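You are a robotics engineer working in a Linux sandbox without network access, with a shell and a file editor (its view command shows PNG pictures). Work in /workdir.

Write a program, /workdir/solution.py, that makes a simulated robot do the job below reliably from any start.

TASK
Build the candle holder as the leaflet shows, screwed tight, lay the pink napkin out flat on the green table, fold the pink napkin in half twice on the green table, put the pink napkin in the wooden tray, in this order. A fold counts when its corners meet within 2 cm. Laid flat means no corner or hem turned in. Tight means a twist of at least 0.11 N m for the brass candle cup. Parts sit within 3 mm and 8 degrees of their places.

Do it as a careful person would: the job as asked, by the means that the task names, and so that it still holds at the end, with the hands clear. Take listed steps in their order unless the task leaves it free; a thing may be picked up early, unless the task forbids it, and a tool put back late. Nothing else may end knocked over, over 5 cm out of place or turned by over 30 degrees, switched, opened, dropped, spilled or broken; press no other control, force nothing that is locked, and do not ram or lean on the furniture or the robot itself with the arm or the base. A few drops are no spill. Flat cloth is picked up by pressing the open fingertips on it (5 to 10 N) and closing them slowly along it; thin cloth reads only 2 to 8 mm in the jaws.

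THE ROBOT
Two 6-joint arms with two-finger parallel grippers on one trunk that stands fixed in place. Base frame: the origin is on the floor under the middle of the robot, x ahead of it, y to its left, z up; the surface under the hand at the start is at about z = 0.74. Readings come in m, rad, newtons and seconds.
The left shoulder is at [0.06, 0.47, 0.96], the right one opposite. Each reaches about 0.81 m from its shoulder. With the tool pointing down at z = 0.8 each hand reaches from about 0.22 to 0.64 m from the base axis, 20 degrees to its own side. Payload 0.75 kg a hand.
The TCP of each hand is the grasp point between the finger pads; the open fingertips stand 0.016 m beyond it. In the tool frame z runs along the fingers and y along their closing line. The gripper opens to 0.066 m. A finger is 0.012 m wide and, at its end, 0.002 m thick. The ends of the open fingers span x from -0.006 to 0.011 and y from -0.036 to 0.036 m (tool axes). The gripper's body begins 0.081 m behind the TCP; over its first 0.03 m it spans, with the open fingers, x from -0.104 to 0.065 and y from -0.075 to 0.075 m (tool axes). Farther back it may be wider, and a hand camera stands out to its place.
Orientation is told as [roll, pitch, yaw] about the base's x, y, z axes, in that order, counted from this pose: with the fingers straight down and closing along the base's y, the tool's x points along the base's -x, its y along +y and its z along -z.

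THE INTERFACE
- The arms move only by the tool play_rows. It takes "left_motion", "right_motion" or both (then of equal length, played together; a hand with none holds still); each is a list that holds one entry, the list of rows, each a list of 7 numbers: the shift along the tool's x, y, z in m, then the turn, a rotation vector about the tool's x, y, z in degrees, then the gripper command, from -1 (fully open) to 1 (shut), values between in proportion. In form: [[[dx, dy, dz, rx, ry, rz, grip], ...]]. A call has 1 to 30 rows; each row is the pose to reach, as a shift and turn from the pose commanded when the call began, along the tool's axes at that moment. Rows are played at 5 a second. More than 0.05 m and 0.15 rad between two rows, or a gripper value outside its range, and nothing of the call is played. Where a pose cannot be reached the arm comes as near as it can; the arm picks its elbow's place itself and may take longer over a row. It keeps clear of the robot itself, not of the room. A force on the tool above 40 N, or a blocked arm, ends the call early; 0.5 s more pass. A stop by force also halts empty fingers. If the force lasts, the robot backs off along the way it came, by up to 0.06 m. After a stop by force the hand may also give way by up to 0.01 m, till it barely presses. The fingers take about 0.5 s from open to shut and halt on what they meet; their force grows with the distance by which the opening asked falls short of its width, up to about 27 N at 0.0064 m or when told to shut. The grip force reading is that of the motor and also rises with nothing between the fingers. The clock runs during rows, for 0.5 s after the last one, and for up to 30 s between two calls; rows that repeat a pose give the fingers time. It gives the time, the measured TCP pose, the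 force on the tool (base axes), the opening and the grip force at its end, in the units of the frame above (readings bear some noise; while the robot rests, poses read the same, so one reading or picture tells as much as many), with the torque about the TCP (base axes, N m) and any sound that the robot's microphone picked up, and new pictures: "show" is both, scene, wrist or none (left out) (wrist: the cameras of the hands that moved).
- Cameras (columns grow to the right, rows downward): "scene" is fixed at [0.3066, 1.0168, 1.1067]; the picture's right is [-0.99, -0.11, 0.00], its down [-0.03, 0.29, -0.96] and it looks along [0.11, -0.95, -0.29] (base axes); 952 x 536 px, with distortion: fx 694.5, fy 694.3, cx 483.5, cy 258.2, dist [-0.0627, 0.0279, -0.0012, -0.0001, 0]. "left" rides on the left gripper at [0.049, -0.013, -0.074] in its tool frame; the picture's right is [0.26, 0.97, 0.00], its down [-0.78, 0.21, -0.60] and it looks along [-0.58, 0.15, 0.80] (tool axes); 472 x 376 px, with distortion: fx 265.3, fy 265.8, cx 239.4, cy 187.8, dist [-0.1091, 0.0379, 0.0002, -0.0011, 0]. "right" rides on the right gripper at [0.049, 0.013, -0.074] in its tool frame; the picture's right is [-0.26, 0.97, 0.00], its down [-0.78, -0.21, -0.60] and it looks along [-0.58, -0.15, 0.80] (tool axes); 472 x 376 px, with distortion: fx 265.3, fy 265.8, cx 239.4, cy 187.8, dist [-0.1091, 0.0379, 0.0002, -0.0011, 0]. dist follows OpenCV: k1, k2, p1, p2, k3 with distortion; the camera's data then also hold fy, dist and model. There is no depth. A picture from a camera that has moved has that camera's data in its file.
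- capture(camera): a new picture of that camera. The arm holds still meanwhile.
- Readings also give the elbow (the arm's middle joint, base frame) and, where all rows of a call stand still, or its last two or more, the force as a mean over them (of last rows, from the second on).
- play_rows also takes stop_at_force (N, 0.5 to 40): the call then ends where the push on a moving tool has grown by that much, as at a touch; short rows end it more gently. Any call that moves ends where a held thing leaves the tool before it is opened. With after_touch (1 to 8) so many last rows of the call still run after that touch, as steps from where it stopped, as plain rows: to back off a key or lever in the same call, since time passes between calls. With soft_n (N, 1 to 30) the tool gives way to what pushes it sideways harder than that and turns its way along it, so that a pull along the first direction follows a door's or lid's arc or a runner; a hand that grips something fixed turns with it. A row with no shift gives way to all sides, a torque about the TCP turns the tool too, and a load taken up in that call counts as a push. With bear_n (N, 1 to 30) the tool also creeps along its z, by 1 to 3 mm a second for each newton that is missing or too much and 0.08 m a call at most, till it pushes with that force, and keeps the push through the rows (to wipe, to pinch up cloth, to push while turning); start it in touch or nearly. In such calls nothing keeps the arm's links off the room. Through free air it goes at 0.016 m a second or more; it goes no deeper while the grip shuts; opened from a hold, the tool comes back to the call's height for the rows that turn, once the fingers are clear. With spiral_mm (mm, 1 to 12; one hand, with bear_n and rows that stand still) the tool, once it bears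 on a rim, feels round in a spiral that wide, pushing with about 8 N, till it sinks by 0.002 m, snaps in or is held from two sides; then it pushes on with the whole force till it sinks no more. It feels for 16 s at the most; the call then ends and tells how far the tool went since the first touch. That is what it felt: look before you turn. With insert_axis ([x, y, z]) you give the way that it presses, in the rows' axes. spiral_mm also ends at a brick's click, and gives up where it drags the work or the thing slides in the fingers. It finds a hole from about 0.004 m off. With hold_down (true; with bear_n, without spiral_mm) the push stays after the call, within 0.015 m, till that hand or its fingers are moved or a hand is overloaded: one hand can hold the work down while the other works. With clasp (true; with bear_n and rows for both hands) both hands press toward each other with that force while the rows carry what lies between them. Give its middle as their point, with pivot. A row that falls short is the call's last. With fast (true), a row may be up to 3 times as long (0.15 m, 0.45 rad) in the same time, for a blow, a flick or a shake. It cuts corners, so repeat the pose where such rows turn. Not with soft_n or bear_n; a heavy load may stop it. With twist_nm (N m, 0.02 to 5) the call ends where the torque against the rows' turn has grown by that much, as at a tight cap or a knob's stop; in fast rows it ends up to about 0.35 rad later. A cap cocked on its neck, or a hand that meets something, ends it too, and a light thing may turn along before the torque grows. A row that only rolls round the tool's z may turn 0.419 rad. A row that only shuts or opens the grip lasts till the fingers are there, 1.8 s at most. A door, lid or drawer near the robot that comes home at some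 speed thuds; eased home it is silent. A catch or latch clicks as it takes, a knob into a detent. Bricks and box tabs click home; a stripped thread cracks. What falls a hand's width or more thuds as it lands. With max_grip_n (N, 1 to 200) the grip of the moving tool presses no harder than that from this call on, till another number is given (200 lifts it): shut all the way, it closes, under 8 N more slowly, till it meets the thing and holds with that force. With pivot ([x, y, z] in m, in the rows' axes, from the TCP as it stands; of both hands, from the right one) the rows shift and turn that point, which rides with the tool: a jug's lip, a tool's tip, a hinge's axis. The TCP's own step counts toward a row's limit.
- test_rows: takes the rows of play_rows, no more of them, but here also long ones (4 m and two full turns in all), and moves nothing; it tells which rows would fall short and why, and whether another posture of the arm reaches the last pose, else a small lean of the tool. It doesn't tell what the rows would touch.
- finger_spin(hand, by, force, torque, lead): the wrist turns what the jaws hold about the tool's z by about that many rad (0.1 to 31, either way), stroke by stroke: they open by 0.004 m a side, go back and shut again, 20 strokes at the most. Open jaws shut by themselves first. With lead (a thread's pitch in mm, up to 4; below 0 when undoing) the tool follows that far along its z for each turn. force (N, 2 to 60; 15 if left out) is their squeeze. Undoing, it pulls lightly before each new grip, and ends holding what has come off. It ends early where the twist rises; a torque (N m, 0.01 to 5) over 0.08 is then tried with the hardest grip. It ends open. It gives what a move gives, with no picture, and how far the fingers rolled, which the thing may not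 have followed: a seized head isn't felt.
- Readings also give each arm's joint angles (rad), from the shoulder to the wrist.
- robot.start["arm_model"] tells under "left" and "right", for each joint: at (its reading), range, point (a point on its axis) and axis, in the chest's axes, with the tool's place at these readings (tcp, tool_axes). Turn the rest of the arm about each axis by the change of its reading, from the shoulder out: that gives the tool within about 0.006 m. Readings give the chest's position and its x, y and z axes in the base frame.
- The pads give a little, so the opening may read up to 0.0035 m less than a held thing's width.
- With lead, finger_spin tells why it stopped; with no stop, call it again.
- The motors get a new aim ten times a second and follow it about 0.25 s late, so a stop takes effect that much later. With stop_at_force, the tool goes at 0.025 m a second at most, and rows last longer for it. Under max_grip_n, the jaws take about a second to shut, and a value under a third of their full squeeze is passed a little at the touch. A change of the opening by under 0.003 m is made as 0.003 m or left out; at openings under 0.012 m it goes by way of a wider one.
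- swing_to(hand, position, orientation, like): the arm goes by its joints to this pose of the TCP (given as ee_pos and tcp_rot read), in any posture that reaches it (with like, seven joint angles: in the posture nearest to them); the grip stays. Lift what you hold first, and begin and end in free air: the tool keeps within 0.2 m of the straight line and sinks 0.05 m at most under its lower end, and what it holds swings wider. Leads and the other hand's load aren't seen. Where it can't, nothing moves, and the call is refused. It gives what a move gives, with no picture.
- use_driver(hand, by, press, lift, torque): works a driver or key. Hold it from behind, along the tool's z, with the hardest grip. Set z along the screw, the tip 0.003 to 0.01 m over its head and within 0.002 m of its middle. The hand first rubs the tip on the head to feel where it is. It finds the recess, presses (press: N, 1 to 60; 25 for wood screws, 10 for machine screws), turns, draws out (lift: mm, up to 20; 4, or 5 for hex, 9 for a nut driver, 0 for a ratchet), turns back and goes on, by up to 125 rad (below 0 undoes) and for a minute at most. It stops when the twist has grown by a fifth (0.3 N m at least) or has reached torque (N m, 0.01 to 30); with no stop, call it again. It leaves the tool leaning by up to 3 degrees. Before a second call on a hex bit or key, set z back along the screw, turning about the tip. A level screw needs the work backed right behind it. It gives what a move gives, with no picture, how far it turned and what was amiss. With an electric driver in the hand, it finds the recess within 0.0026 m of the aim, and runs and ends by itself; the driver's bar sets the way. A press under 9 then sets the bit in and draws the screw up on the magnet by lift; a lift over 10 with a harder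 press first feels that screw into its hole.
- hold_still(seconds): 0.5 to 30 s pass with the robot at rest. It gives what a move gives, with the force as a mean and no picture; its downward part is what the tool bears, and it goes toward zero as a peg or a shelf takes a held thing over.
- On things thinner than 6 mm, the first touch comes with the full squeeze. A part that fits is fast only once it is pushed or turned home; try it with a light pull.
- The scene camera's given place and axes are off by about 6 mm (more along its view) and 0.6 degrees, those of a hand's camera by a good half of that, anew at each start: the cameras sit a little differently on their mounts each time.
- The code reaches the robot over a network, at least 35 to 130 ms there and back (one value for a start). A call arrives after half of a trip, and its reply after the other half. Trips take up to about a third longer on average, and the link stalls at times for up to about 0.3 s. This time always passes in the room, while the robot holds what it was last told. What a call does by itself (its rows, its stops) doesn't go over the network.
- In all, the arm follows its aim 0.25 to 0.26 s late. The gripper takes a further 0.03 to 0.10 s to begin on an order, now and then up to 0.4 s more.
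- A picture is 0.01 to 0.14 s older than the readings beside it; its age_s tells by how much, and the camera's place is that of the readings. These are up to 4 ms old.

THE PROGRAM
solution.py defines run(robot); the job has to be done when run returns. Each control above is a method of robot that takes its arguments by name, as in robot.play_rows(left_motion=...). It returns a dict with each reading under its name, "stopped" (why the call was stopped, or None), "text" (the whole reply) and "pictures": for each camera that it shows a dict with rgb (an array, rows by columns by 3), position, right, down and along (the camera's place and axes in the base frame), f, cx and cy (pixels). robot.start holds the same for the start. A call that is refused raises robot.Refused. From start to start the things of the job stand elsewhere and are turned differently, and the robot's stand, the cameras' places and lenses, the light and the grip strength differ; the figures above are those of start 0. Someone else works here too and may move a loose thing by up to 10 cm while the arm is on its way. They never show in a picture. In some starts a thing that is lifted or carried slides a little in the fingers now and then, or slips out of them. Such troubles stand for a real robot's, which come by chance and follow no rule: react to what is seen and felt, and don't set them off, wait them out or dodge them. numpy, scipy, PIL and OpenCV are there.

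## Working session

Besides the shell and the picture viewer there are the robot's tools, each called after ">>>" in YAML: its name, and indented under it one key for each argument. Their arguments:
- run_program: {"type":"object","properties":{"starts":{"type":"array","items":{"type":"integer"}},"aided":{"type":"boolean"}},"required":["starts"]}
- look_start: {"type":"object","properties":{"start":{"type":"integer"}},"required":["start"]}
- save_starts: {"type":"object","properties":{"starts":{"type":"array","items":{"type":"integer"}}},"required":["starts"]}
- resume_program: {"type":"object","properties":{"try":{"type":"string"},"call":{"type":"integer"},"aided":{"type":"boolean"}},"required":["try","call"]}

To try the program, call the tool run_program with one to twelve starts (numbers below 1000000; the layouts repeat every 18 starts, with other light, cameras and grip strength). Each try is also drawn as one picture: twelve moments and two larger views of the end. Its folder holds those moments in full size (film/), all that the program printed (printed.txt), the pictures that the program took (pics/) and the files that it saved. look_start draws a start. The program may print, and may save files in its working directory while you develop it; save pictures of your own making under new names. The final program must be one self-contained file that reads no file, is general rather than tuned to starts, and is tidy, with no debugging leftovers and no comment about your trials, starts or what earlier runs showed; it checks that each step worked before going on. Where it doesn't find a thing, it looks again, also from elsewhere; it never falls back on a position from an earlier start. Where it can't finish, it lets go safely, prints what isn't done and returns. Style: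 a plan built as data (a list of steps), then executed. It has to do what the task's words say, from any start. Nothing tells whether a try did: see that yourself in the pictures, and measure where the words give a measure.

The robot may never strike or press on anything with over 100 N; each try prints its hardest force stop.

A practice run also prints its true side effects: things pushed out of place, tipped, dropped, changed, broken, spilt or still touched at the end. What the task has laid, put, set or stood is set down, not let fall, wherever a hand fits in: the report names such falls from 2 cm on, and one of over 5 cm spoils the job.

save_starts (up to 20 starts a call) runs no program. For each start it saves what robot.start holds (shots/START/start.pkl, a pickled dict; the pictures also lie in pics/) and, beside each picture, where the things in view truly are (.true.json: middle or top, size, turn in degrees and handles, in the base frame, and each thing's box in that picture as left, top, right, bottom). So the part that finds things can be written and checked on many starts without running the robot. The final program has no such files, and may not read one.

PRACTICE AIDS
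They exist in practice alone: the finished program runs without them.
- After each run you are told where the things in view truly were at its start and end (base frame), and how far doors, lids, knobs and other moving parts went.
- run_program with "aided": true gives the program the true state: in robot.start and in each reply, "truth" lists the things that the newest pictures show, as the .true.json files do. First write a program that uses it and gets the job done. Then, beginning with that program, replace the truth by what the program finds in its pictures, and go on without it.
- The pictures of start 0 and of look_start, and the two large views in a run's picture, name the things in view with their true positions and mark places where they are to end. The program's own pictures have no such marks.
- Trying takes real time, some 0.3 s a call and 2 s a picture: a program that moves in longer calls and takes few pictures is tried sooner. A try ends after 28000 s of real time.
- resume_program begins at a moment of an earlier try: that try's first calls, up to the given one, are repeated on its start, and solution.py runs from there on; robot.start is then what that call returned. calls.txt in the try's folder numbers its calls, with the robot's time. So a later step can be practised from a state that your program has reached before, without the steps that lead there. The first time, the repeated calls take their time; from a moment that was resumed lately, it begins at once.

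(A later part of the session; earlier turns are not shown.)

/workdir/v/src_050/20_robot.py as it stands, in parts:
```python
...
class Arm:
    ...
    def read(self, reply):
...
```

```bash
cd /workdir; cat > dev/f11.py <<'E'
"""fold 1: corner state before / hanging / after"""
import sys,glob,re,ast,numpy as np,math
rows=[]
for b in sys.argv[1].split(','):
  for d in sorted(glob.glob(f'/workdir/runs/{b}_start*')):
    step='';prev=None;got=False;sw=[]
    try: lines=open(d+'/dev.txt').read().split('\n')
    except: continue
    for l in lines:
        if l.startswith('W sweep'): sw.append(int(l.split()[2])*(-1 if 'over' in l else 1))
        if l.startswith('W STEP'): step='2' if 'again' in l else '1' if 'in half' in l else ''; got=False
        if l.startswith('W fold') and step=='1':
            nums=[float(x) for x in re.findall(r'-?\d+\.\d*(?:e-?\d+)?',l.replace('float64',''))]; a0,a1=nums[2],nums[5]; start=np.array(nums[:2]); before=prev; hist=[]
        if l.startswith('W carried') and step=='1' and '[[' in l: got=True; hist.append(np.array(ast.literal_eval(l[l.index('[['):])))
        if l.startswith('LOOK') and '[[' in l:
            t=np.array(ast.literal_eval(l[l.index('[['):])); prev=t
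            if step=='1' and got:
                p=before[:,:2]-1000*start
                o=[int((p@w).argmax()) for w in ([1,1],[-1,1],[1,-1],[-1,-1])]  # TL BL TR BR
                R=np.array([[math.cos(a1),math.sin(a1)],[-math.sin(a1),math.cos(a1)]]); q=t[:,:2]@R.T
                dl=q[o[0]]-q[o[1]]; dr=q[o[2]]-q[o[3]]
                print(d.split('/')[-1].ljust(13),'sw',str(sw[-1:]).ljust(4),o,'z0',before[o,2],'hang',hist[0][o,2],'T-B L',dl.round().astype(int),'R',dr.round().astype(int),'z',t[o,2],'  <<<' if max(np.hypot(*dl),np.hypot(*dr))>14 else '')
                got=False
E
python3 dev/f11.py 048,049,050,051,052
```

```text
048_start1    sw [-1] [0, 3, 1, 2] z0 [13  7  1  1] hang [9 2 1 1] T-B L [-5 -1] R [ 4 -4] z [13  1  2  1] 
048_start10   sw [-1] [3, 2, 0, 1] z0 [11  2  3  7] hang [14  6 15  8] T-B L [ -7 -12] R [-1 -2] z [13  1  5  1]   <<<
048_start22   sw [-1] [0, 3, 1, 2] z0 [12  2  1  1] hang [5 1 9 5] T-B L [-2  4] R [ 4 11] z [12  1  1  1] 
048_start4    sw [-1] [0, 3, 1, 2] z0 [11  1  1  1] hang [12  7 11  7] T-B L [ 5 -1] R [ 1 -1] z [12  1  2  1] 
048_start4    sw [-1] [0, 3, 1, 2] z0 [1 2 1 2] hang [ 4  2 10  8] T-B L [4 1] R [4 7] z [5 1 3 1] 
048_start40   sw [-1] [0, 3, 1, 2] z0 [11  1  1  1] hang [7 3 8 6] T-B L [0 3] R [3 8] z [10  1  4  5] 
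048_start40   sw [1]  [0, 3, 1, 2] z0 [1 2 1 4] hang [13  8 11  9] T-B L [2 5] R [6 2] z [3 1 5 4] 
048_start51   sw [-1] [1, 0, 2, 3] z0 [10  1  1 10] hang [17  6 11 16] T-B L [-5 -3] R [8 2] z [11  1  3  1] 
048_start58   sw [-1] [0, 3, 1, 2] z0 [12  1  1  1] hang [13  6 11 11] T-B L [3 2] R [12  0] z [10  1  2  1] 
050_start1    sw [-1] [0, 3, 1, 2] z0 [3 7 1 1] hang [4 4 1 2] T-B L [3 3] R [9 0] z [4 1 2 1] 
050_start1    sw [1]  [0, 3, 1, 2] z0 [11  5  2 15] hang [10  3  4  5] T-B L [-3 -4] R [ 3 -1] z [11  1  5  1] 
050_start10   sw [1]  [0, 3, 1, 2] z0 [ 2 10  1  2] hang [ 5 10 11  8] T-B L [21  9] R [ 7 -2] z [4 0 2 1]   <<<
050_start11   sw [-1] [0, 3, 1, 2] z0 [1 1 1 2] hang [13  8  1  1] T-B L [3 4] R [5 6] z [2 1 3 1] 
050_start11   sw [1]  [0, 3, 1, 2] z0 [1 1 3 2] hang [14 10  3  1] T-B L [ 4 -1] R [3 3] z [1 1 8 1] 
050_start11   sw [-1] [3, 2, 0, 1] z0 [10  2  1  1] hang [13  7  9 12] T-B L [-2 -7] R [ 14 -11] z [11  1 15 14]   <<<
050_start15   sw [1]  [1, 0, 2, 3] z0 [3 4 1 8] hang [ 3  7 10 10] T-B L [20 -2] R [ 4 -2] z [3 1 1 1]   <<<
050_start15   sw [-1] [3, 0, 2, 1] z0 [13  3  1  1] hang [15  5 16 10] T-B L [-2  0] R [0 0] z [16  1  2  1] 
050_start22   sw [-1] [0, 3, 1, 2] z0 [9 1 1 1] hang [5 1 9 5] T-B L [0 0] R [3 3] z [10  1  1  1] 
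050_start22   sw [-1] [1, 0, 2, 3] z0 [3 6 4 6] hang [ 9  6 43  6] T-B L [  4 -15] R [-32 -22] z [5 1 5 1]   <<<
050_start29   sw [1]  [0, 3, 1, 2] z0 [1 1 2 1] hang [9 5 5 2] T-B L [ 4 -2] R [3 2] z [1 1 2 1] 
050_start33   sw [1]  [1, 0, 2, 3] z0 [3 5 1 9] hang [11  7  9 13] T-B L [3 6] R [ 7 -2] z [3 1 9 1] 
050_start33   sw [1]  [1, 0, 2, 3] z0 [5 1 1 4] hang [10  3 27 18] T-B L [  0 -11] R [-10 -12] z [9 1 9 1]   <<<
050_start4    sw [-1] [0, 3, 1, 2] z0 [9 4 1 2] hang [11  5  3  2] T-B L [ 1 -1] R [5 3] z [9 1 3 1] 
050_start40   sw [1]  [0, 3, 1, 2] z0 [2 2 1 1] hang [6 4 8 6] T-B L [7 6] R [15 10] z [2 1 3 2]   <<<
050_start40   sw [1]  [0, 3, 1, 2] z0 [11  7  5  1] hang [14 11 11  8] T-B L [ 5 -8] R [ 4 -4] z [12  1  7  4] 
050_start58   sw [-1] [0, 3, 1, 2] z0 [10  1  1  1] hang [12  3 11  7] T-B L [-2 -1] R [0 3] z [10  1  5  1] 
050_start69   sw [-1] [0, 3, 1, 2] z0 [ 1 12  4  1] hang [2 5 6 6] T-B L [-1 -1] R [5 4] z [8 1 3 1] 
051_start1    sw [-1] [0, 3, 1, 2] z0 [ 7 11  1  1] hang [5 6 4 6] T-B L [3 0] R [6 1] z [4 1 1 1] 
051_start11   sw [1]  [0, 3, 1, 2] z0 [1 2 1 1] hang [4 5 1 1] T-B L [ 7 -3] R [ 3 -4] z [1 1 1 1] 
051_start11   sw [1]  [0, 3, 1, 2] z0 [1 1 1 1] hang [9 8 7 1] T-B L [ 8 -2] R [2 0] z [1 1 2 1] 
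051_start112  sw [-1] [0, 3, 1, 2] z0 [14  1  1  1] hang [15  5  4  1] T-B L [-1  3] R [4 4] z [13  1  3  1] 
051_start130  sw [-1] [0, 3, 1, 2] z0 [11  1  1  1] hang [13  3  6  2] T-B L [ 1 -1] R [2 1] z [11  1  3  1] 
051_start22   sw [-1] [0, 3, 1, 2] z0 [9 1 1 7] hang [11  5 11  8] T-B L [2 1] R [2 1] z [11  1  3  1] 
051_start29   sw [-1] [0, 3, 1, 2] z0 [1 1 1 1] hang [7 5 2 1] T-B L [ 3 -1] R [ 3 -4] z [2 1 1 1] 
051_start4    sw [-1] [0, 3, 1, 2] z0 [9 1 1 1] hang [12  6  6  4] T-B L [-1  0] R [0 4] z [10  1  2  1] 
051_start4    sw [-1] [2, 1, 3, 0] z0 [4 9 1 2] hang [ 9  6 20  1] T-B L [ 3 -4] R [-16  18] z [7 1 2 1]   <<<
051_start40   sw [-1] [0, 3, 1, 2] z0 [10  1  1  1] hang [9 2 7 4] T-B L [0 3] R [6 5] z [9 1 2 1] 
051_start47   sw [-1] [0, 3, 1, 2] z0 [1 1 1 1] hang [ 7  2 10  8] T-B L [2 1] R [8 3] z [1 1 2 1] 
051_start58   sw [-1] [0, 3, 1, 2] z0 [7 1 1 1] hang [2 1 9 6] T-B L [-2  3] R [3 1] z [6 1 3 1] 
051_start76   sw [-1] [0, 3, 1, 2] z0 [6 1 1 1] hang [8 3 8 4] T-B L [4 2] R [3 1] z [6 1 6 5] 
051_start94   sw [-1] [0, 3, 1, 2] z0 [1 1 1 1] hang [1 1 7 5] T-B L [2 5] R [8 3] z [1 1 2 1] 
052_start1    sw [-1] [0, 3, 1, 2] z0 [4 5 1 1] hang [8 3 6 4] T-B L [-4  4] R [10 -2] z [6 1 2 1] 
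052_start11   sw [1]  [0, 3, 1, 2] z0 [1 8 1 1] hang [7 4 5 1] T-B L [1 8] R [4 3] z [2 1 1 1] 
052_start112  sw [-1] [0, 3, 1, 2] z0 [9 1 1 1] hang [11  2 14  7] T-B L [-4 -1] R [0 3] z [8 1 2 1] 
052_start130  sw [-1] [0, 3, 1, 2] z0 [9 1 1 1] hang [12  4 10  7] T-B L [1 2] R [7 3] z [8 1 2 1] 
052_start22   sw [-1] [0, 3, 1, 2] z0 [9 2 1 1] hang [ 8  2 10  4] T-B L [ 3 -2] R [ 2 -1] z [9 1 2 1] 
052_start29   sw [-1] [0, 3, 1, 2] z0 [1 1 1 1] hang [8 2 3 1] T-B L [-2  3] R [-1  5] z [1 1 2 1] 
052_start4    sw [-1] [0, 3, 1, 2] z0 [9 1 1 1] hang [12  3 11  7] T-B L [-4  3] R [8 1] z [12  1  2  1] 
052_start40   sw [-1] [0, 3, 1, 2] z0 [10  1  1  1] hang [ 9  3 11  7] T-B L [-2  1] R [5 4] z [12  1  2  1] 
052_start47   sw [-1] [1, 0, 2, 3] z0 [1 1 1 2] hang [ 7  8 12  3] T-B L [ 9 -1] R [-5 -2] z [1 1 1 1] 
052_start58   sw [-1] [0, 3, 1, 2] z0 [13  1  1  1] hang [7 3 8 4] T-B L [0 1] R [10  2] z [12  1  2  1] 
052_start76   sw [-1] [0, 3, 1, 2] z0 [11  1  1  1] hang [ 8  1 11  8] T-B L [-1  0] R [ 7 -1] z [10  1  1  1] 
052_start94   sw [-1] [0, 3, 1, 2] z0 [1 1 1 1] hang [ 6  3  6 18] T-B L [2 8] R [26  3] z [1 1 1 1]   <<<
```

```bash
cd /workdir; sed -n 1,40p src/20_robot.py; sed -n 64,102p src/20_robot.py; sed -n 169,210p src/20_robot.py; sed -n 286,396p src/20_robot.py
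```

```text
# --------------------------------------------------------------------------------------------
# Arms and cameras
# --------------------------------------------------------------------------------------------

class Arm:
    """One arm: its kinematics, the errors of its readings, and its last state."""

    JOINTS = [0, 1, 3, 4, 5, 6]
    UPPER_ARM = 0.306
    FOREARM = 0.3
    HAND = 0.2          # from the wrist to the TCP
    REACH = 0.588       # from the shoulder to the wrist, a little short of a stretched elbow
    LOWEST = 0.06       # the elbow stays this far over the shoulder, short of that joint's stop
    SAG = np.array([0, 0.04, 0.023, 0.035, 0.05, 0])                    # rad a joint gives per metre of the hand's lever
    GIVE = np.array([0.007, 0.0038, 0.0029, 0.012, 0.012, 0])           # rad a joint gives per N m
    STICK = np.array([0.0042, 0.0098, 0.0078, 0.001, 0.001, 0.003])     # rad a joint trails its command, for friction

    def __init__(self, name, start):
        model = start["arm_model"][name]
        self.name = name
        self.side = 1 if name == "left" else -1
        self.base = np.array(start["chest position"])
        self.axes = np.array([unit(model["axis"][j]) for j in self.JOINTS])
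        self.points = np.array(model["point"])[self.JOINTS]
        self.zero = np.array(model["at"])[self.JOINTS]
        self.limits = np.array(model["range"])[self.JOINTS]
        self.tcp = np.array(model["tcp"])
        left, _, right = np.linalg.svd(np.array(model["tool_axes"]).T)
        self.tool = left @ right
        self.shoulder = self.base + self.points[1]
        self.offsets = np.zeros(6)      # true joint angles less their readings
        self.mount = np.zeros(6)        # the camera's shift on its mount and its turn about the fingertips
        self.table = np.zeros(3)        # the table's colour in the camera
        self.lead = np.zeros(6)         # how far each joint's command is ahead of it
        self.load = np.zeros(6)         # and how much farther, to press the tool down
        self.aim = np.zeros(6)          # the joint angles that the last row was meant to reach
        self.read(start)
        self.grip = grip_for(self.width)
        self.resync()

    def read(self, reply):
        roll, pitch, yaw = reply[self.name + "_tcp_rot"]
        rot = turn([0, 0, yaw]) @ turn([0, pitch, 0]) @ turn([roll, 0, 0]) @ DOWN
        self.reading = (np.array(reply[self.name + "_ee_pos"]), rot)
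        self.q = self.solve(*self.reading, np.array(reply[self.name + "_joint angles"])[self.JOINTS])
        self.width = reply[self.name + "_width"]
        self.force = np.array(reply.get(self.name + "_mean force", reply[self.name + "_force"]))
        self.torque = np.array(reply[self.name + "_torque"])

    def sag(self, q):
        axes, points, tcp, tool = self.chain(q)
        return self.SAG * np.cross(axes, tcp - 0.09 * tool[:, 2] - points)[:, 2]

    def resync(self):
        """Reckon the commanded orientation, along whose axes rows are told, from the reading."""
        self.commanded = self.chain(self.q + self.sag(self.q))[3]

    def slacken(self):
        """Take it that the command lies where the arm has come to rest."""
        self.lead, self.load = np.zeros(6), np.zeros(6)

    @property
    def pose(self):
        """Where the tool truly is."""
        return self.chain(self.q + self.offsets)[2:]

    @property
    def pos(self):
        return self.pose[0]

    @property
    def rot(self):
        return self.pose[1]

    @property
    def tip(self):
        pos, rot = self.pose
        return pos + TIP * rot[:, 2]

    def rows(self, poses, grips, presses):
        """The rows that lead through these true poses with these downward forces.

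        Each joint is led by what its friction holds back and by what it gives under the force. Rows count
        from the last command, which the readings give away only while the tool presses on nothing.
        """
        q, lead, rows = self.aim if self.load.any() else self.q, self.lead, []
        start = self.chain(q + self.sag(q) + lead + self.load)[2:]
        if not self.load.any() and norm(turn_of(self.commanded @ start[1].T)) > 0.06:
            self.resync()
        turned_at = q + self.load
        for pose, grip, press in zip(poses, grips, presses):
            q = self.solve(*pose, q + self.offsets) - self.offsets
            axes, points, tcp, tool = self.chain(q)
            self.load = -press * self.GIVE * np.cross(axes, tcp + TIP * tool[:, 2] - points)[:, 2]
            moves = np.abs(q + self.load - turned_at) > 0.0012
            lead = np.where(moves, self.STICK * np.sign(q + self.load - turned_at), lead)
            turned_at = np.where(moves, q + self.load, turned_at)
            pos, rot = self.chain(q + self.sag(q) + lead + self.load)[2:]
            shift = self.commanded.T @ (pos - start[0])
            swing = self.commanded.T @ turn_of(rot @ start[1].T)
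            rows.append([*shift, *np.degrees(swing), grip])
        self.aim, self.lead = q, lead
        return rows


def halved(rows):
    """The arms' rows, with more put in wherever a step would be too long."""
    table = np.array(list(rows.values()))
    while True:
        steps = np.diff(table[..., :6], axis=1, prepend=0)
        long = ((np.linalg.norm(steps[..., :3], axis=2) > 0.049) | (np.linalg.norm(steps[..., 3:], axis=2) > 8.4)).any(0)
        if not long.any():
            return dict(zip(rows, table))
        middles = table - np.pad(steps, ((0, 0), (0, 0), (0, 1))) / 2
        table = np.insert(table, np.flatnonzero(long), middles[:, long], axis=1)


def grip_for(width):
    """The gripper command for this gap."""
    return float(np.clip(1 - 2 * width / OPENING, -1, 1))

class Body:
    """The robot's two arms, moved in true base-frame poses."""

    def __init__(self, robot):
        self.robot = robot
        self.left, self.right = self.arms = [Arm(name, robot.start) for name in ("left", "right")]
        self.reply = robot.start

    def take(self, reply):
        self.reply = reply
        for arm in self.arms:
            arm.read(reply)
        return reply

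    def view(self, arm=None):
        """A new picture from an arm's camera, or from the scene camera."""
        name = arm.name if arm else "scene"
        return View(self.robot.capture(camera=name)["pictures"][name], arm)

    def play(self, rows, **options):
        """Play rows, given for each arm; tells why the call was stopped, or None."""
        motions = {arm.name + "_motion": [np.array(own, float).tolist()] for arm, own in rows.items()}
        try:
            stopped = self.take(self.robot.play_rows(**motions, **options))["stopped"]
        except self.robot.Refused as refusal:
            for arm in rows:
                arm.slacken()
            raise Again(f"the robot refuses a move: {refusal}")
        for arm, own in rows.items():
            swing = np.radians(own[-1][3:6])
            arm.grip = own[-1][6]
            arm.commanded = arm.commanded @ turn(swing)
            if stopped:
                arm.slacken()
                if norm(swing) > 0.02:
                    arm.resync()
        return stopped

    def follow(self, poses, grip=None, press=0.0, **options):
        """Move arms together through their poses, one a row. Grip and press are numbers, or lists by row."""
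        total = len(next(iter(poses.values())))
        size = math.ceil(total / math.ceil(total / 20))
        for first in range(0, total, size):
            part = slice(first, first + size)
            rows = {arm: arm.rows(own[part], np.resize(arm.grip if grip is None else grip, total)[part],
                                  np.resize(press, total)[part]) for arm, own in poses.items()}
            stopped = self.play(halved(rows), **options)
            if stopped:
                return stopped
            for arm, own in poses.items():
                if not arm.load.any():
                    arm.lead = np.clip(arm.aim + arm.lead - arm.q, -arm.STICK, arm.STICK)
                goal = own[part][-1]
                if norm(goal[0] - arm.pos) > 0.03 or norm(turn_of(goal[1] @ arm.rot.T)) > 0.2:
                    arm.slacken()
                    stopped = "the arm falls short"
                    say("W SHORT", arm.name, goal[0], arm.pos)
            if stopped:
                return stopped
        return None

    def move(self, paths, speed=0.2, rest=0, **options):
        """Move arms together along straight legs through their lists of poses, equal in number."""
        poses = {arm: [] for arm in paths}
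        last = {arm: arm.pose for arm in paths}
        for leg in zip(*paths.values()):
            goal = dict(zip(paths, leg))
            count = max(max(norm(goal[arm][0] - last[arm][0]) * 5 / speed,
                            norm(turn_of(goal[arm][1] @ last[arm][1].T)) / 0.11) for arm in paths)
            count = max(1, math.ceil(count))
            for arm in paths:
                poses[arm] += [between(last[arm], goal[arm], (k + 1) / count) for k in range(count)]
            last = goal
        return self.follow({arm: own + own[-1:] * rest for arm, own in poses.items()}, **options)

    def travel(self, goals, speed=0.25, **options):
        """Move arms through free air to their poses, however far their wrists have to turn."""
        starts = {arm: arm.pose for arm in goals}
        shares = np.linspace(0, 1, 9)
        paths = {arm: [arm.glide(starts[arm], goals[arm], share) for share in shares] for arm in goals}
        step = max(max(norm(b[0] - a[0]) * 5 / speed, norm(turn_of(b[1] @ a[1].T)) / 0.135)
                   for path in paths.values() for a, b in zip(path, path[1:]))
        count = max(1, math.ceil(8 * step))
        return self.follow({arm: [arm.glide(starts[arm], goals[arm], (k + 1) / count) for k in range(count)]
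                            for arm in goals}, **options)

    def go(self, arm, *path, **options):
        return self.move({arm: path}, **options)

    def still(self, arms, grips, **options):
        """Rows that only work the fingers."""
        return self.play({arm: [[0, 0, 0, 0, 0, 0, grip] for grip in grips] for arm in arms}, **options)

    def roll(self, arm, angle, step=0.4, grip=None, **options):
        """Turn only the last joint, by this much a row."""
        count = math.ceil(abs(angle) / step)
        arm.aim = arm.aim - np.r_[np.zeros(5), angle]
        grip = arm.grip if grip is None else grip
        return self.play({arm: [[0, 0, 0, 0, 0, math.degrees(angle) * (k + 1) / count, grip] for k in range(count)]}, **options)

    def settle(self, goals, within=0.001, tries=4):
        """Bring arms to their poses against the friction of their joints."""
        for _ in range(tries):
            off = {arm: [pose] for arm, pose in goals.items()
                   if norm(pose[0] - arm.pos) > within or norm(turn_of(pose[1] @ arm.rot.T)) > 12 * within}
            if not off:
                return True
            self.move(off, speed=0.1)
        return False
```

```bash
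cd /workdir; cat dev/ed.py; cat dev/z8.py dev/z0.py dev/z0b.py dev/mk.sh; sed -n 120,140p dev/devtools.py; cat src/40_seeing.py | sed -n 1,91p
```

```text
def sub(f,a,b,n=1):
    s=open('/workdir/'+f).read(); assert s.count(a)>=1,(f,a); assert n!=1 or s.count(a)==1,(f,a,s.count(a)); open('/workdir/'+f,'w').write(s.replace(a,b))
def cut(f,a,z,b):
    """replace from the start of a up to the start of z"""
    s=open('/workdir/'+f).read(); i=s.index(a); j=s.index(z,i+1) if z else len(s); open('/workdir/'+f,'w').write(s[:i]+b+s[j:])
R,PL,SE,PS,H,NS,N,P='src/20_robot.py','src/25_planning.py','src/40_seeing.py','src/50_parts_seeing.py','src/55_holder.py','src/60_napkin_seeing.py','src/65_napkin.py','src/80_plan.py'
KEYS=[4,22,40,58,11,29,1,10,15,33,51,69]
VARIANTS=dict(zip(KEYS,[1,2,1,0,2,1,1,0,2,0,1,2]))
def run(robot):
    robot,body,room,b,f=dev_setup(robot)
    f.swept=[FAR,FAR]
    dev_execute(robot,room,b,f,make_plan(b,f)[9:15],1600)
def run(robot):
    robot=Recorder(robot); body=Body(robot); dev_cal(robot,body)
    views,spots=dev_survey(os.environ['RUN']); room=Room(views,spots); f=Folder(body,room,views); b=Builder(body,room)
    say('W napkin',f.napkin.centre,f.napkin.area/SIDE**2,room.tray)
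    body.move({arm:[park_pose(arm)] for arm in body.arms})
    VARIANTS[int(dev_key(robot))]=int(os.environ.get('VAR',0)); dev_clear(body,room,b); f.uncover(); room.built=list(PARTS); room.places={p:np.array([0.4,room.tray[0][1]+0.72]) for p in PARTS}
    f.choose_site(); f.look(); p=f.plan_sweep(f.hems()); say('W',bool(p)); f.sweep(*p); f.look()
    def shape(c,a,hx,hy):
        n=Napkin.__new__(Napkin); n.quad=c+np.array([(-1,1),(-1,-1),(1,-1),(1,1)])*(hx,hy)@turn(UP*a)[:2,:2].T; n.area=4*hx*hy; n.middle,n.angle,n.sizes=fit_rectangle(n.quad); n.centre=c
        n.rim=np.concatenate([np.linspace(p,q,int(norm(p-q)*1000),endpoint=False) for p,q in zip(n.quad,np.roll(n.quad,-1,0))]); n.corners=[]; n.map=Map.__new__(Map); n.map.step=0.001
        n.chord=lambda xy,w:(lambda h:(xy-((xy-c)@w+h)*w,xy+(h-(xy-c)@w)*w))(hx if abs(w@toward(a))>0.7 else hy)
        n.is_flat=lambda l=0:True; n.stagger=lambda w:np.zeros(2); f.napkin=n; return n
    shape(*f.site,0.15,0.155); f.sweep(*f.plan_sweep(f.hems())); f.look()
    for ks in ((0,3),(1,2)):
        n=shape(*f.site,0.16,0.16); n.corners=[Corner(n.quad[k],0,0,int(np.linalg.norm(n.rim-n.quad[k],axis=1).argmin())) for k in ks]
        for c in n.corners: c.score=0.8
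        f.swept=[FAR]; f.sweep(*f.plan_sweep(f.hems())); f.look()
    for sd in (NEAR,FAR): shape(*f.site,0.15,0.155); f.sweep_out(sd); f.look()
    for q in square(*f.site): f.stroke(q-0.015*unit(q-f.site[0]),unit(q-f.site[0])); f.look()
    f.stretch(*f.hems()[0][1:]); f.look(); f.sweep_out(); f.look()
    shape(*f.site,0.15,0.155); f.square_up(); f.look(); f.fetch(); f.look(); shape(*f.site,0.16,0.16)
    look=f.look; pf=f.fold; S=[]
    def fold(poses,site,least,*a):
        S.append(site); return pf(poses,site,least,*a)
    globals()['DOUBLED']=0.001
    f.fold=fold; f.look=lambda c=None:(look(),shape(*S[-1],0.08,0.16))[1]; f.fold_once()
    f.look=lambda c=None:(look(),shape(*S[-1],0.08,0.08))[1]
    try: f.fold_again()
    except Undone as e: say('W',e)
    f.find_tray()
    try: f.put_in_tray()
    except Again as e: say('W',e)
    import resource; say('W mem',resource.getrusage(0).ru_maxrss/1000)
KEYS=[4,22,40,58,76,94,112,130,11,29,47,1]
#        gap, outside, lift, both
KINDS=[(0.052,0.007,0.04,0),(0.06,0.009,0.04,0),(0.036,0.008,0.035,0),(0.051,0.007,0.04,1),(0.052,0.007,0.055,0),(0.051,0.007,0.05,1)]
VARIANTS=dict(zip(KEYS,[0,3,1,2,4,5,0,3,1,2,5,4]))
def dev_scoop(self,start,end,gap,press=6):
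    body=self.body; wide=gap
    for _ in range(5):
        widths=np.linspace(wide,0.012,math.ceil((wide-0.012)/0.0041)+1)[1:]
        stopped=body.follow({a:[between(start[a],end[a],(gap-w)/(gap-0.004)) for w in widths] for a in start},grip=[grip_for(w) for w in widths],press=press,max_grip_n=200)
        wide=max(a.width for a in start)
        if not stopped or wide<0.016: break
        say('W regather',wide)
    w0=[a.width for a in start]
    body.follow({a:[end[a]]*4 for a in start},grip=1,press=[press,press,press/2,press/4],max_grip_n=10)
    body.follow({a:[end[a],raised(end[a],0.002),raised(end[a],0.004)] for a in start},grip=1,press=[1,0,0])
    w1=[a.width for a in start]
    body.still(start,[1,1],max_grip_n=200 if max(w1)<BUNCH else 10)
    say('W scoop',w0,w1,[a.width for a in start])
def fold_again(self):
    body=self.body; L,R=body.arms
    self.count=getattr(self,'count',-1)+1
    gap,outside,lift,both=KINDS[(dev_variant(body)+self.count)%len(KINDS)]; tilt=0.85
    napkin=self.napkin
    if not napkin.is_folded(SIDE/2,SIDE) or napkin.sizes[0]>napkin.sizes[1]: raise Undone("the napkin does not lie folded in half")
    v=toward(napkin.angle); back,hem=napkin.chord(napkin.centre,v); ua=napkin.angle-math.pi/2
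    near,far=back+0.011*v,hem-0.02*v; span=norm(far-near); middle=(near+far)/2
    def work(site):
        lead=site[1]-0.75*math.pi
        return [[{R:Station(at(site[0]+0.085*toward(lead)+0.008,0.001),lead+math.pi/2)}],self.laying(site,span,tilt)]
    poses,site=self.plan_fold((middle,ua),span,self.sites((SIDE/4,SIDE/4),0.05,[(0.45,0.02,-0.8)],work),tilt)
    a,b=hem+(outside-gap/2)*v,hem+(outside-gap+0.002)*v
    S=None
    if both:
        plans=[]
        for sgn in (1,-1):
            c=ua+sgn*math.pi/2; Rs=lambda h:Station(at(near,h),ua)
            st=[{L:Station(at(a,0.001),c),R:Rs(0.001)},{L:Station(at(b,0.001),c),R:Rs(0.001)},{L:Station(at(b,lift),c),R:Rs(lift-0.024)},
                {L:Station(at(hem+0.01*v,lift+0.005),c,0,0.3),R:Rs(lift-0.024)},{L:Station(at(hem+0.02*v,lift+0.02),(c+ua)/2,0,0.3),R:Rs(lift-0.024)},
                {L:Station(at(far,lift+0.015),ua),R:Rs(lift-0.024)},{L:Station(at(far,lift-0.028),ua),R:Rs(lift-0.024)}]
            midway=(middle+site[0]+0.13*toward(site[1]))/2,ua+wrap(site[1]-ua)/2
            plans.append(self.plan(st+self.lifting((middle,ua),span)[1:]+self.lifting(midway,span)[1:]+self.laying(site,span,tilt),20))
        S=min(plans,key=lambda p:p[0])[1]
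        if S: say('W leans',[[round(float(p[arm][1][:2,2]@v),1) for p in S] for arm in (L,R)])
    say('W kind',gap,outside,lift,both,bool(S))
    if S:
        start=dict(S[0]); self.come_down(start,gap,7,[R]); shift=start[R][0]-S[0][R][0]
        for p in S[1:7]: p[R]=p[R][0]+shift,p[R][1]
        dev_scoop(self,start,S[1],gap)
        body.move(legs([S[2]]),speed=0.05); say('W lifted',[x.width for x in body.arms],dev_corners(body))
        body.still([L],[grip_for(0.015),grip_for(0.03)],max_grip_n=200)
        body.move({L:[p[L] for p in S[3:6]]},speed=0.1,grip=grip_for(0.045)); body.view(L); say('W let',dev_corners(body))
        body.move({L:[S[6][L]]},speed=0.06)
        body.still([L],[grip_for(w) for w in (0.035,0.025,0.015)]+[1,1],max_grip_n=6); w1=L.width
        body.still([L],[1,1],max_grip_n=200 if w1<BUNCH else 10)
        poses=S[6:]
    else:
        P=self.plan([{L:Station(at(xy,h),napkin.angle,0,sl)} for xy,h,sl in ((a,0.001,0),(b,0.001,0),(b,lift,0),(hem+0.01*v,lift+0.005,0.3))],20)[1]
        if not P: raise Undone('no scoop')
        start=dict(P[0]); self.come_down(start,gap,7); dev_scoop(self,start,P[1],gap)
        body.move(legs([P[2]]),speed=0.05); say('W lifted',[L.width],dev_corners(body))
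        body.still([L],[grip_for(0.015),grip_for(0.03)],max_grip_n=200)
        body.move(legs([P[3]]),speed=0.1,grip=grip_for(0.045)); self.rise([L]); say('W let',dev_corners(body))
        first=poses[0]
        body.travel({arm:drawn_back(arm,first[arm],0.16,0.07) for arm in body.arms},grip=grip_for(HEM_GAP),max_grip_n=200)
        body.move({arm:[drawn_back(arm,p,0.14,0.02),raised(p,0.05 if arm is L else 0.025)] for arm,p in first.items()}); body.view(L)
        own={R:self.onto_line(R,first[R])}
        body.move({R:[raised(own[R],0.008)],L:[raised(first[L],0.009)]},speed=0.05)
        body.follow({R:[raised(own[R],0.003)]+[own[R]]*3},press=[0,0,3.5,7])
        self.gather(own,HEM_GAP,0.014,7,12)
        body.follow({R:[own[R],own[R],raised(own[R],0.002),raised(own[R],0.004)]},press=[3.5,2,0,0])
        body.follow({R:[raised(own[R],0.004)]*3},grip=1,max_grip_n=4)
        body.still([L],[grip_for(w) for w in (0.04,0.03,0.02,0.012)]+[1,1],max_grip_n=6); w1=L.width
        body.still(body.arms,[1,1],max_grip_n=200 if max(w1,R.width)<BUNCH else 10)
    say('W pinch',[0,0],[w1],[w1,R.width],[L.width,R.width]); body.view(L); body.view()
    self.swept+=[NEAR,NEAR]
    self.carry(poses[1:-2],0.12,rest=3); self.carry(poses[-2:],0.1); self.release(body.arms,-0.025*toward(site[1]))
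    self.closed=site[1]-0.75*math.pi
    napkin=self.look(site[0]); say("W stagger",(1000*napkin.stagger(self.closed+math.pi)).round())
    if time.time()-body.robot.t0>body.robot.limit-420: raise Late()
    raise Undone('more samples')
Folder.fold_again=fold_again
def run(robot):
    robot=Recorder(robot); body=Body(robot); dev_cal(robot,body)
    views,spots=dev_survey(os.environ['RUN']); room=Room(views,spots); f=Folder(body,room,views); b=Builder(body,room)
    say('W napkin',f.napkin.centre,f.napkin.area/SIDE**2,room.tray)
    body.move({arm:[park_pose(arm)] for arm in body.arms})
    VARIANTS[int(dev_key(robot))]=int(os.environ.get('VAR',0)); dev_clear(body,room,b); f.uncover(); room.built=list(PARTS); room.places={p:np.array([0.4,room.tray[0][1]+0.72]) for p in PARTS}
    f.choose_site(); f.look(); robot.limit=1e9
    def shape(c,a,hx,hy):
        n=Napkin.__new__(Napkin); n.quad=c+np.array([(-1,1),(-1,-1),(1,-1),(1,1)])*(hx,hy)@turn(UP*a)[:2,:2].T; n.area=4*hx*hy; n.middle,n.angle,n.sizes=fit_rectangle(n.quad); n.centre=c
        n.rim=np.concatenate([np.linspace(p,q,int(norm(p-q)*1000),endpoint=False) for p,q in zip(n.quad,np.roll(n.quad,-1,0))]); n.corners=[]; n.map=Map.__new__(Map); n.map.step=0.001
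        n.chord=lambda xy,w:(lambda h:(xy-((xy-c)@w+h)*w,xy+(h-(xy-c)@w)*w))(hx if abs(w@toward(a))>0.7 else hy)
        n.is_flat=lambda l=0:True; n.stagger=lambda w:np.zeros(2); f.napkin=n; return n
    look=f.look; shape(*f.site,0.16,0.16); S=[]; pf=f.fold
    f.fold=lambda p,s,l:(S.append(s),pf(p,s,l))
    f.look=lambda c=None:(look(),shape(S[0][0]+[0.004,-0.004],S[0][1]-0.06,0.082,0.163))[1]
    f.fold_once()
    for k in range(6):
        try: f.fold_again()
        except Again as e: say('W',e)
#!/bin/bash
cd /workdir; cat src/*.py dev/devtools.py $(for f in "$@"; do echo dev/$f; done) > solution.py; python3 -m py_compile solution.py && date
            dev_save(robot,room,b,f); act()
        step.action=go
    for s in plan: wrap_(s)
    robot.limit=limit
    try: left=execute(plan)
    except Late: left=['late']
    say('W LEFT',left); print('left:',left[:1],'rt',round(time.time()-robot.t0))
class Late(Exception): pass
def dev_lays(f,poses,site,least):
    if least<0.002 or not f.body.robot.truth: return
    d=np.r_[toward(site[1]),0]; sh=lambda P,w,h=0:{a:(p[0]+w*d+h*UP,p[1]) for a,p in P.items()}
    say('W B push back'); f.carry([sh(poses[-1],0.015)],0.05)
    say('W C no drag'); f.carry([poses[-2],sh(poses[-4],-0.02)],0.12,rest=3); f.carry([sh(poses[-3],-0.03),sh(poses[-2],-0.003),poses[-1]],0.1)
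    say('W D again'); f.carry([poses[-2],poses[-4]],0.12,rest=3); f.carry(poses[-3:],0.1)
# --------------------------------------------------------------------------------------------
# Seeing: colours, and the table top from above
# --------------------------------------------------------------------------------------------

def log_colour(rgb):
    """Red over green, blue over green and brightness, as logarithms."""
    logs = np.log(cv2.GaussianBlur(rgb.astype(np.float32), (0, 0), 0.6) + 4)
    return np.stack([logs[..., 0] - logs[..., 1], logs[..., 2] - logs[..., 1], logs.mean(2)], -1)


def table_colour(views):
    """The log colour of the green table, as the camera of these views renders it."""
    modes = []
    for view in views:
        colours = log_colour(view.rgb)[view.free]
        colours = colours[(colours[:, :2].sum(1) < -0.04) & (colours[:, 2] > np.percentile(colours[:, 2], 30))]
        if len(colours) > 5000:
            counts, reds, blues = np.histogram2d(colours[:, 0], colours[:, 1], 100, [[-0.5, 0.5]] * 2)
            i, j = np.unravel_index(cv2.GaussianBlur(counts, (0, 0), 1.5).argmax(), counts.shape)
            near = np.linalg.norm(colours[:, :2] - [reds[i] + 0.005, blues[j] + 0.005], axis=1) < 0.04
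            modes.append(np.median(colours[near], 0))
    if not modes:
        raise Failed("the green table is not in view")
    return np.median(modes, 0).astype(np.float32)


def near_colour(tint, first, last, within):
    """Which pixels lie within this distance of the stretch of hues from first to last."""
    line = np.subtract(last, first)
    share = np.clip((tint[..., :2] - first) @ line / max(line @ line, 1e-9), 0, 1)
    return np.linalg.norm(tint[..., :2] - first - share[..., None] * line, axis=-1) < within


def is_table(tint):
    return near_colour(tint, (0, 0), (0.02, 0), 0.07) & (tint[..., 2] > -0.9)


def is_pink(tint):
    return near_colour(tint, (0.38, 0.16), (0.5, 0.19), 0.065)


def is_cloth(tint):
    return near_colour(tint, (0.15, 0.07), (0.52, 0.19), 0.075) & (tint[..., 0] > 0.095) & (tint[..., 2] > -1.2)


def disc(radius):
    return cv2.getStructuringElement(cv2.MORPH_ELLIPSE, (2 * radius + 1,) * 2)


def grown(mask, radius):
    """The mask grown by this many pixels, or shrunk if they are below zero."""
    return (cv2.dilate if radius > 0 else cv2.erode)(mask.astype(np.uint8), disc(abs(radius))) > 0


class Map:
    """A square of a level over the table as seen from above; rows run along x and columns along y."""

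    def __init__(self, views, centre, half, height=0.001, step=0.001):
        self.step, self.origin = step, np.asarray(centre)[:2] - half
        count = round(2 * half / step)
        self.xy = self.origin + step * np.stack(np.mgrid[:count, :count], -1)
        points = np.dstack([self.xy, np.full((count, count), TABLE_Z + height)])
        self.tints = np.array([view.sample(view.tint, points) for view in views])
        self.seen = np.array([view.sample(view.free.astype(np.float32), points) > 0.99 for view in views])
        sharpness = np.array([(view.pos[2] - TABLE_Z) / np.linalg.norm(points - view.pos, axis=-1) ** 3 for view in views])
        self.best = (sharpness * self.seen).argmax(0)
        self.tint = np.take_along_axis(self.tints, self.best[None, ..., None], 0)[0]
        self.known = self.seen.any(0)

    def anywhere(self, test):
        """The pixels that pass a colour test in at least one view."""
        return np.any([test(tint) & seen for tint, seen in zip(self.tints, self.seen)], 0)

    def read(self, image, xy):
        """Values of an image of this map at an array of places."""
        pixels = (np.asarray(xy) - self.origin)[..., ::-1] / self.step
        values = pick(np.asarray(image, np.float32), pixels.reshape(1, -1, 2))
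        return values.reshape(pixels.shape[:-1] + np.shape(image)[2:])

    def outline(self, mask):
        """The places along the rim of the mask's largest patch, counterclockwise, one step apart."""
        contours = cv2.findContours(mask.astype(np.uint8), cv2.RETR_EXTERNAL, cv2.CHAIN_APPROX_NONE)[0]
        rim = self.origin + self.step * max(contours, key=cv2.contourArea)[:, 0, ::-1]
        if cv2.contourArea(rim.astype(np.float32), True) < 0:
            rim = rim[::-1]
        rim = sum(np.roll(rim, k, 0) for k in range(-2, 3)) / 5
        rim = np.r_[rim, rim[:1]]
        way = np.r_[0, np.cumsum(np.linalg.norm(np.diff(rim, axis=0), axis=1))]
        return np.stack([np.interp(np.arange(0, way[-1], self.step), way, rim[:, k]) for k in (0, 1)], 1)
```

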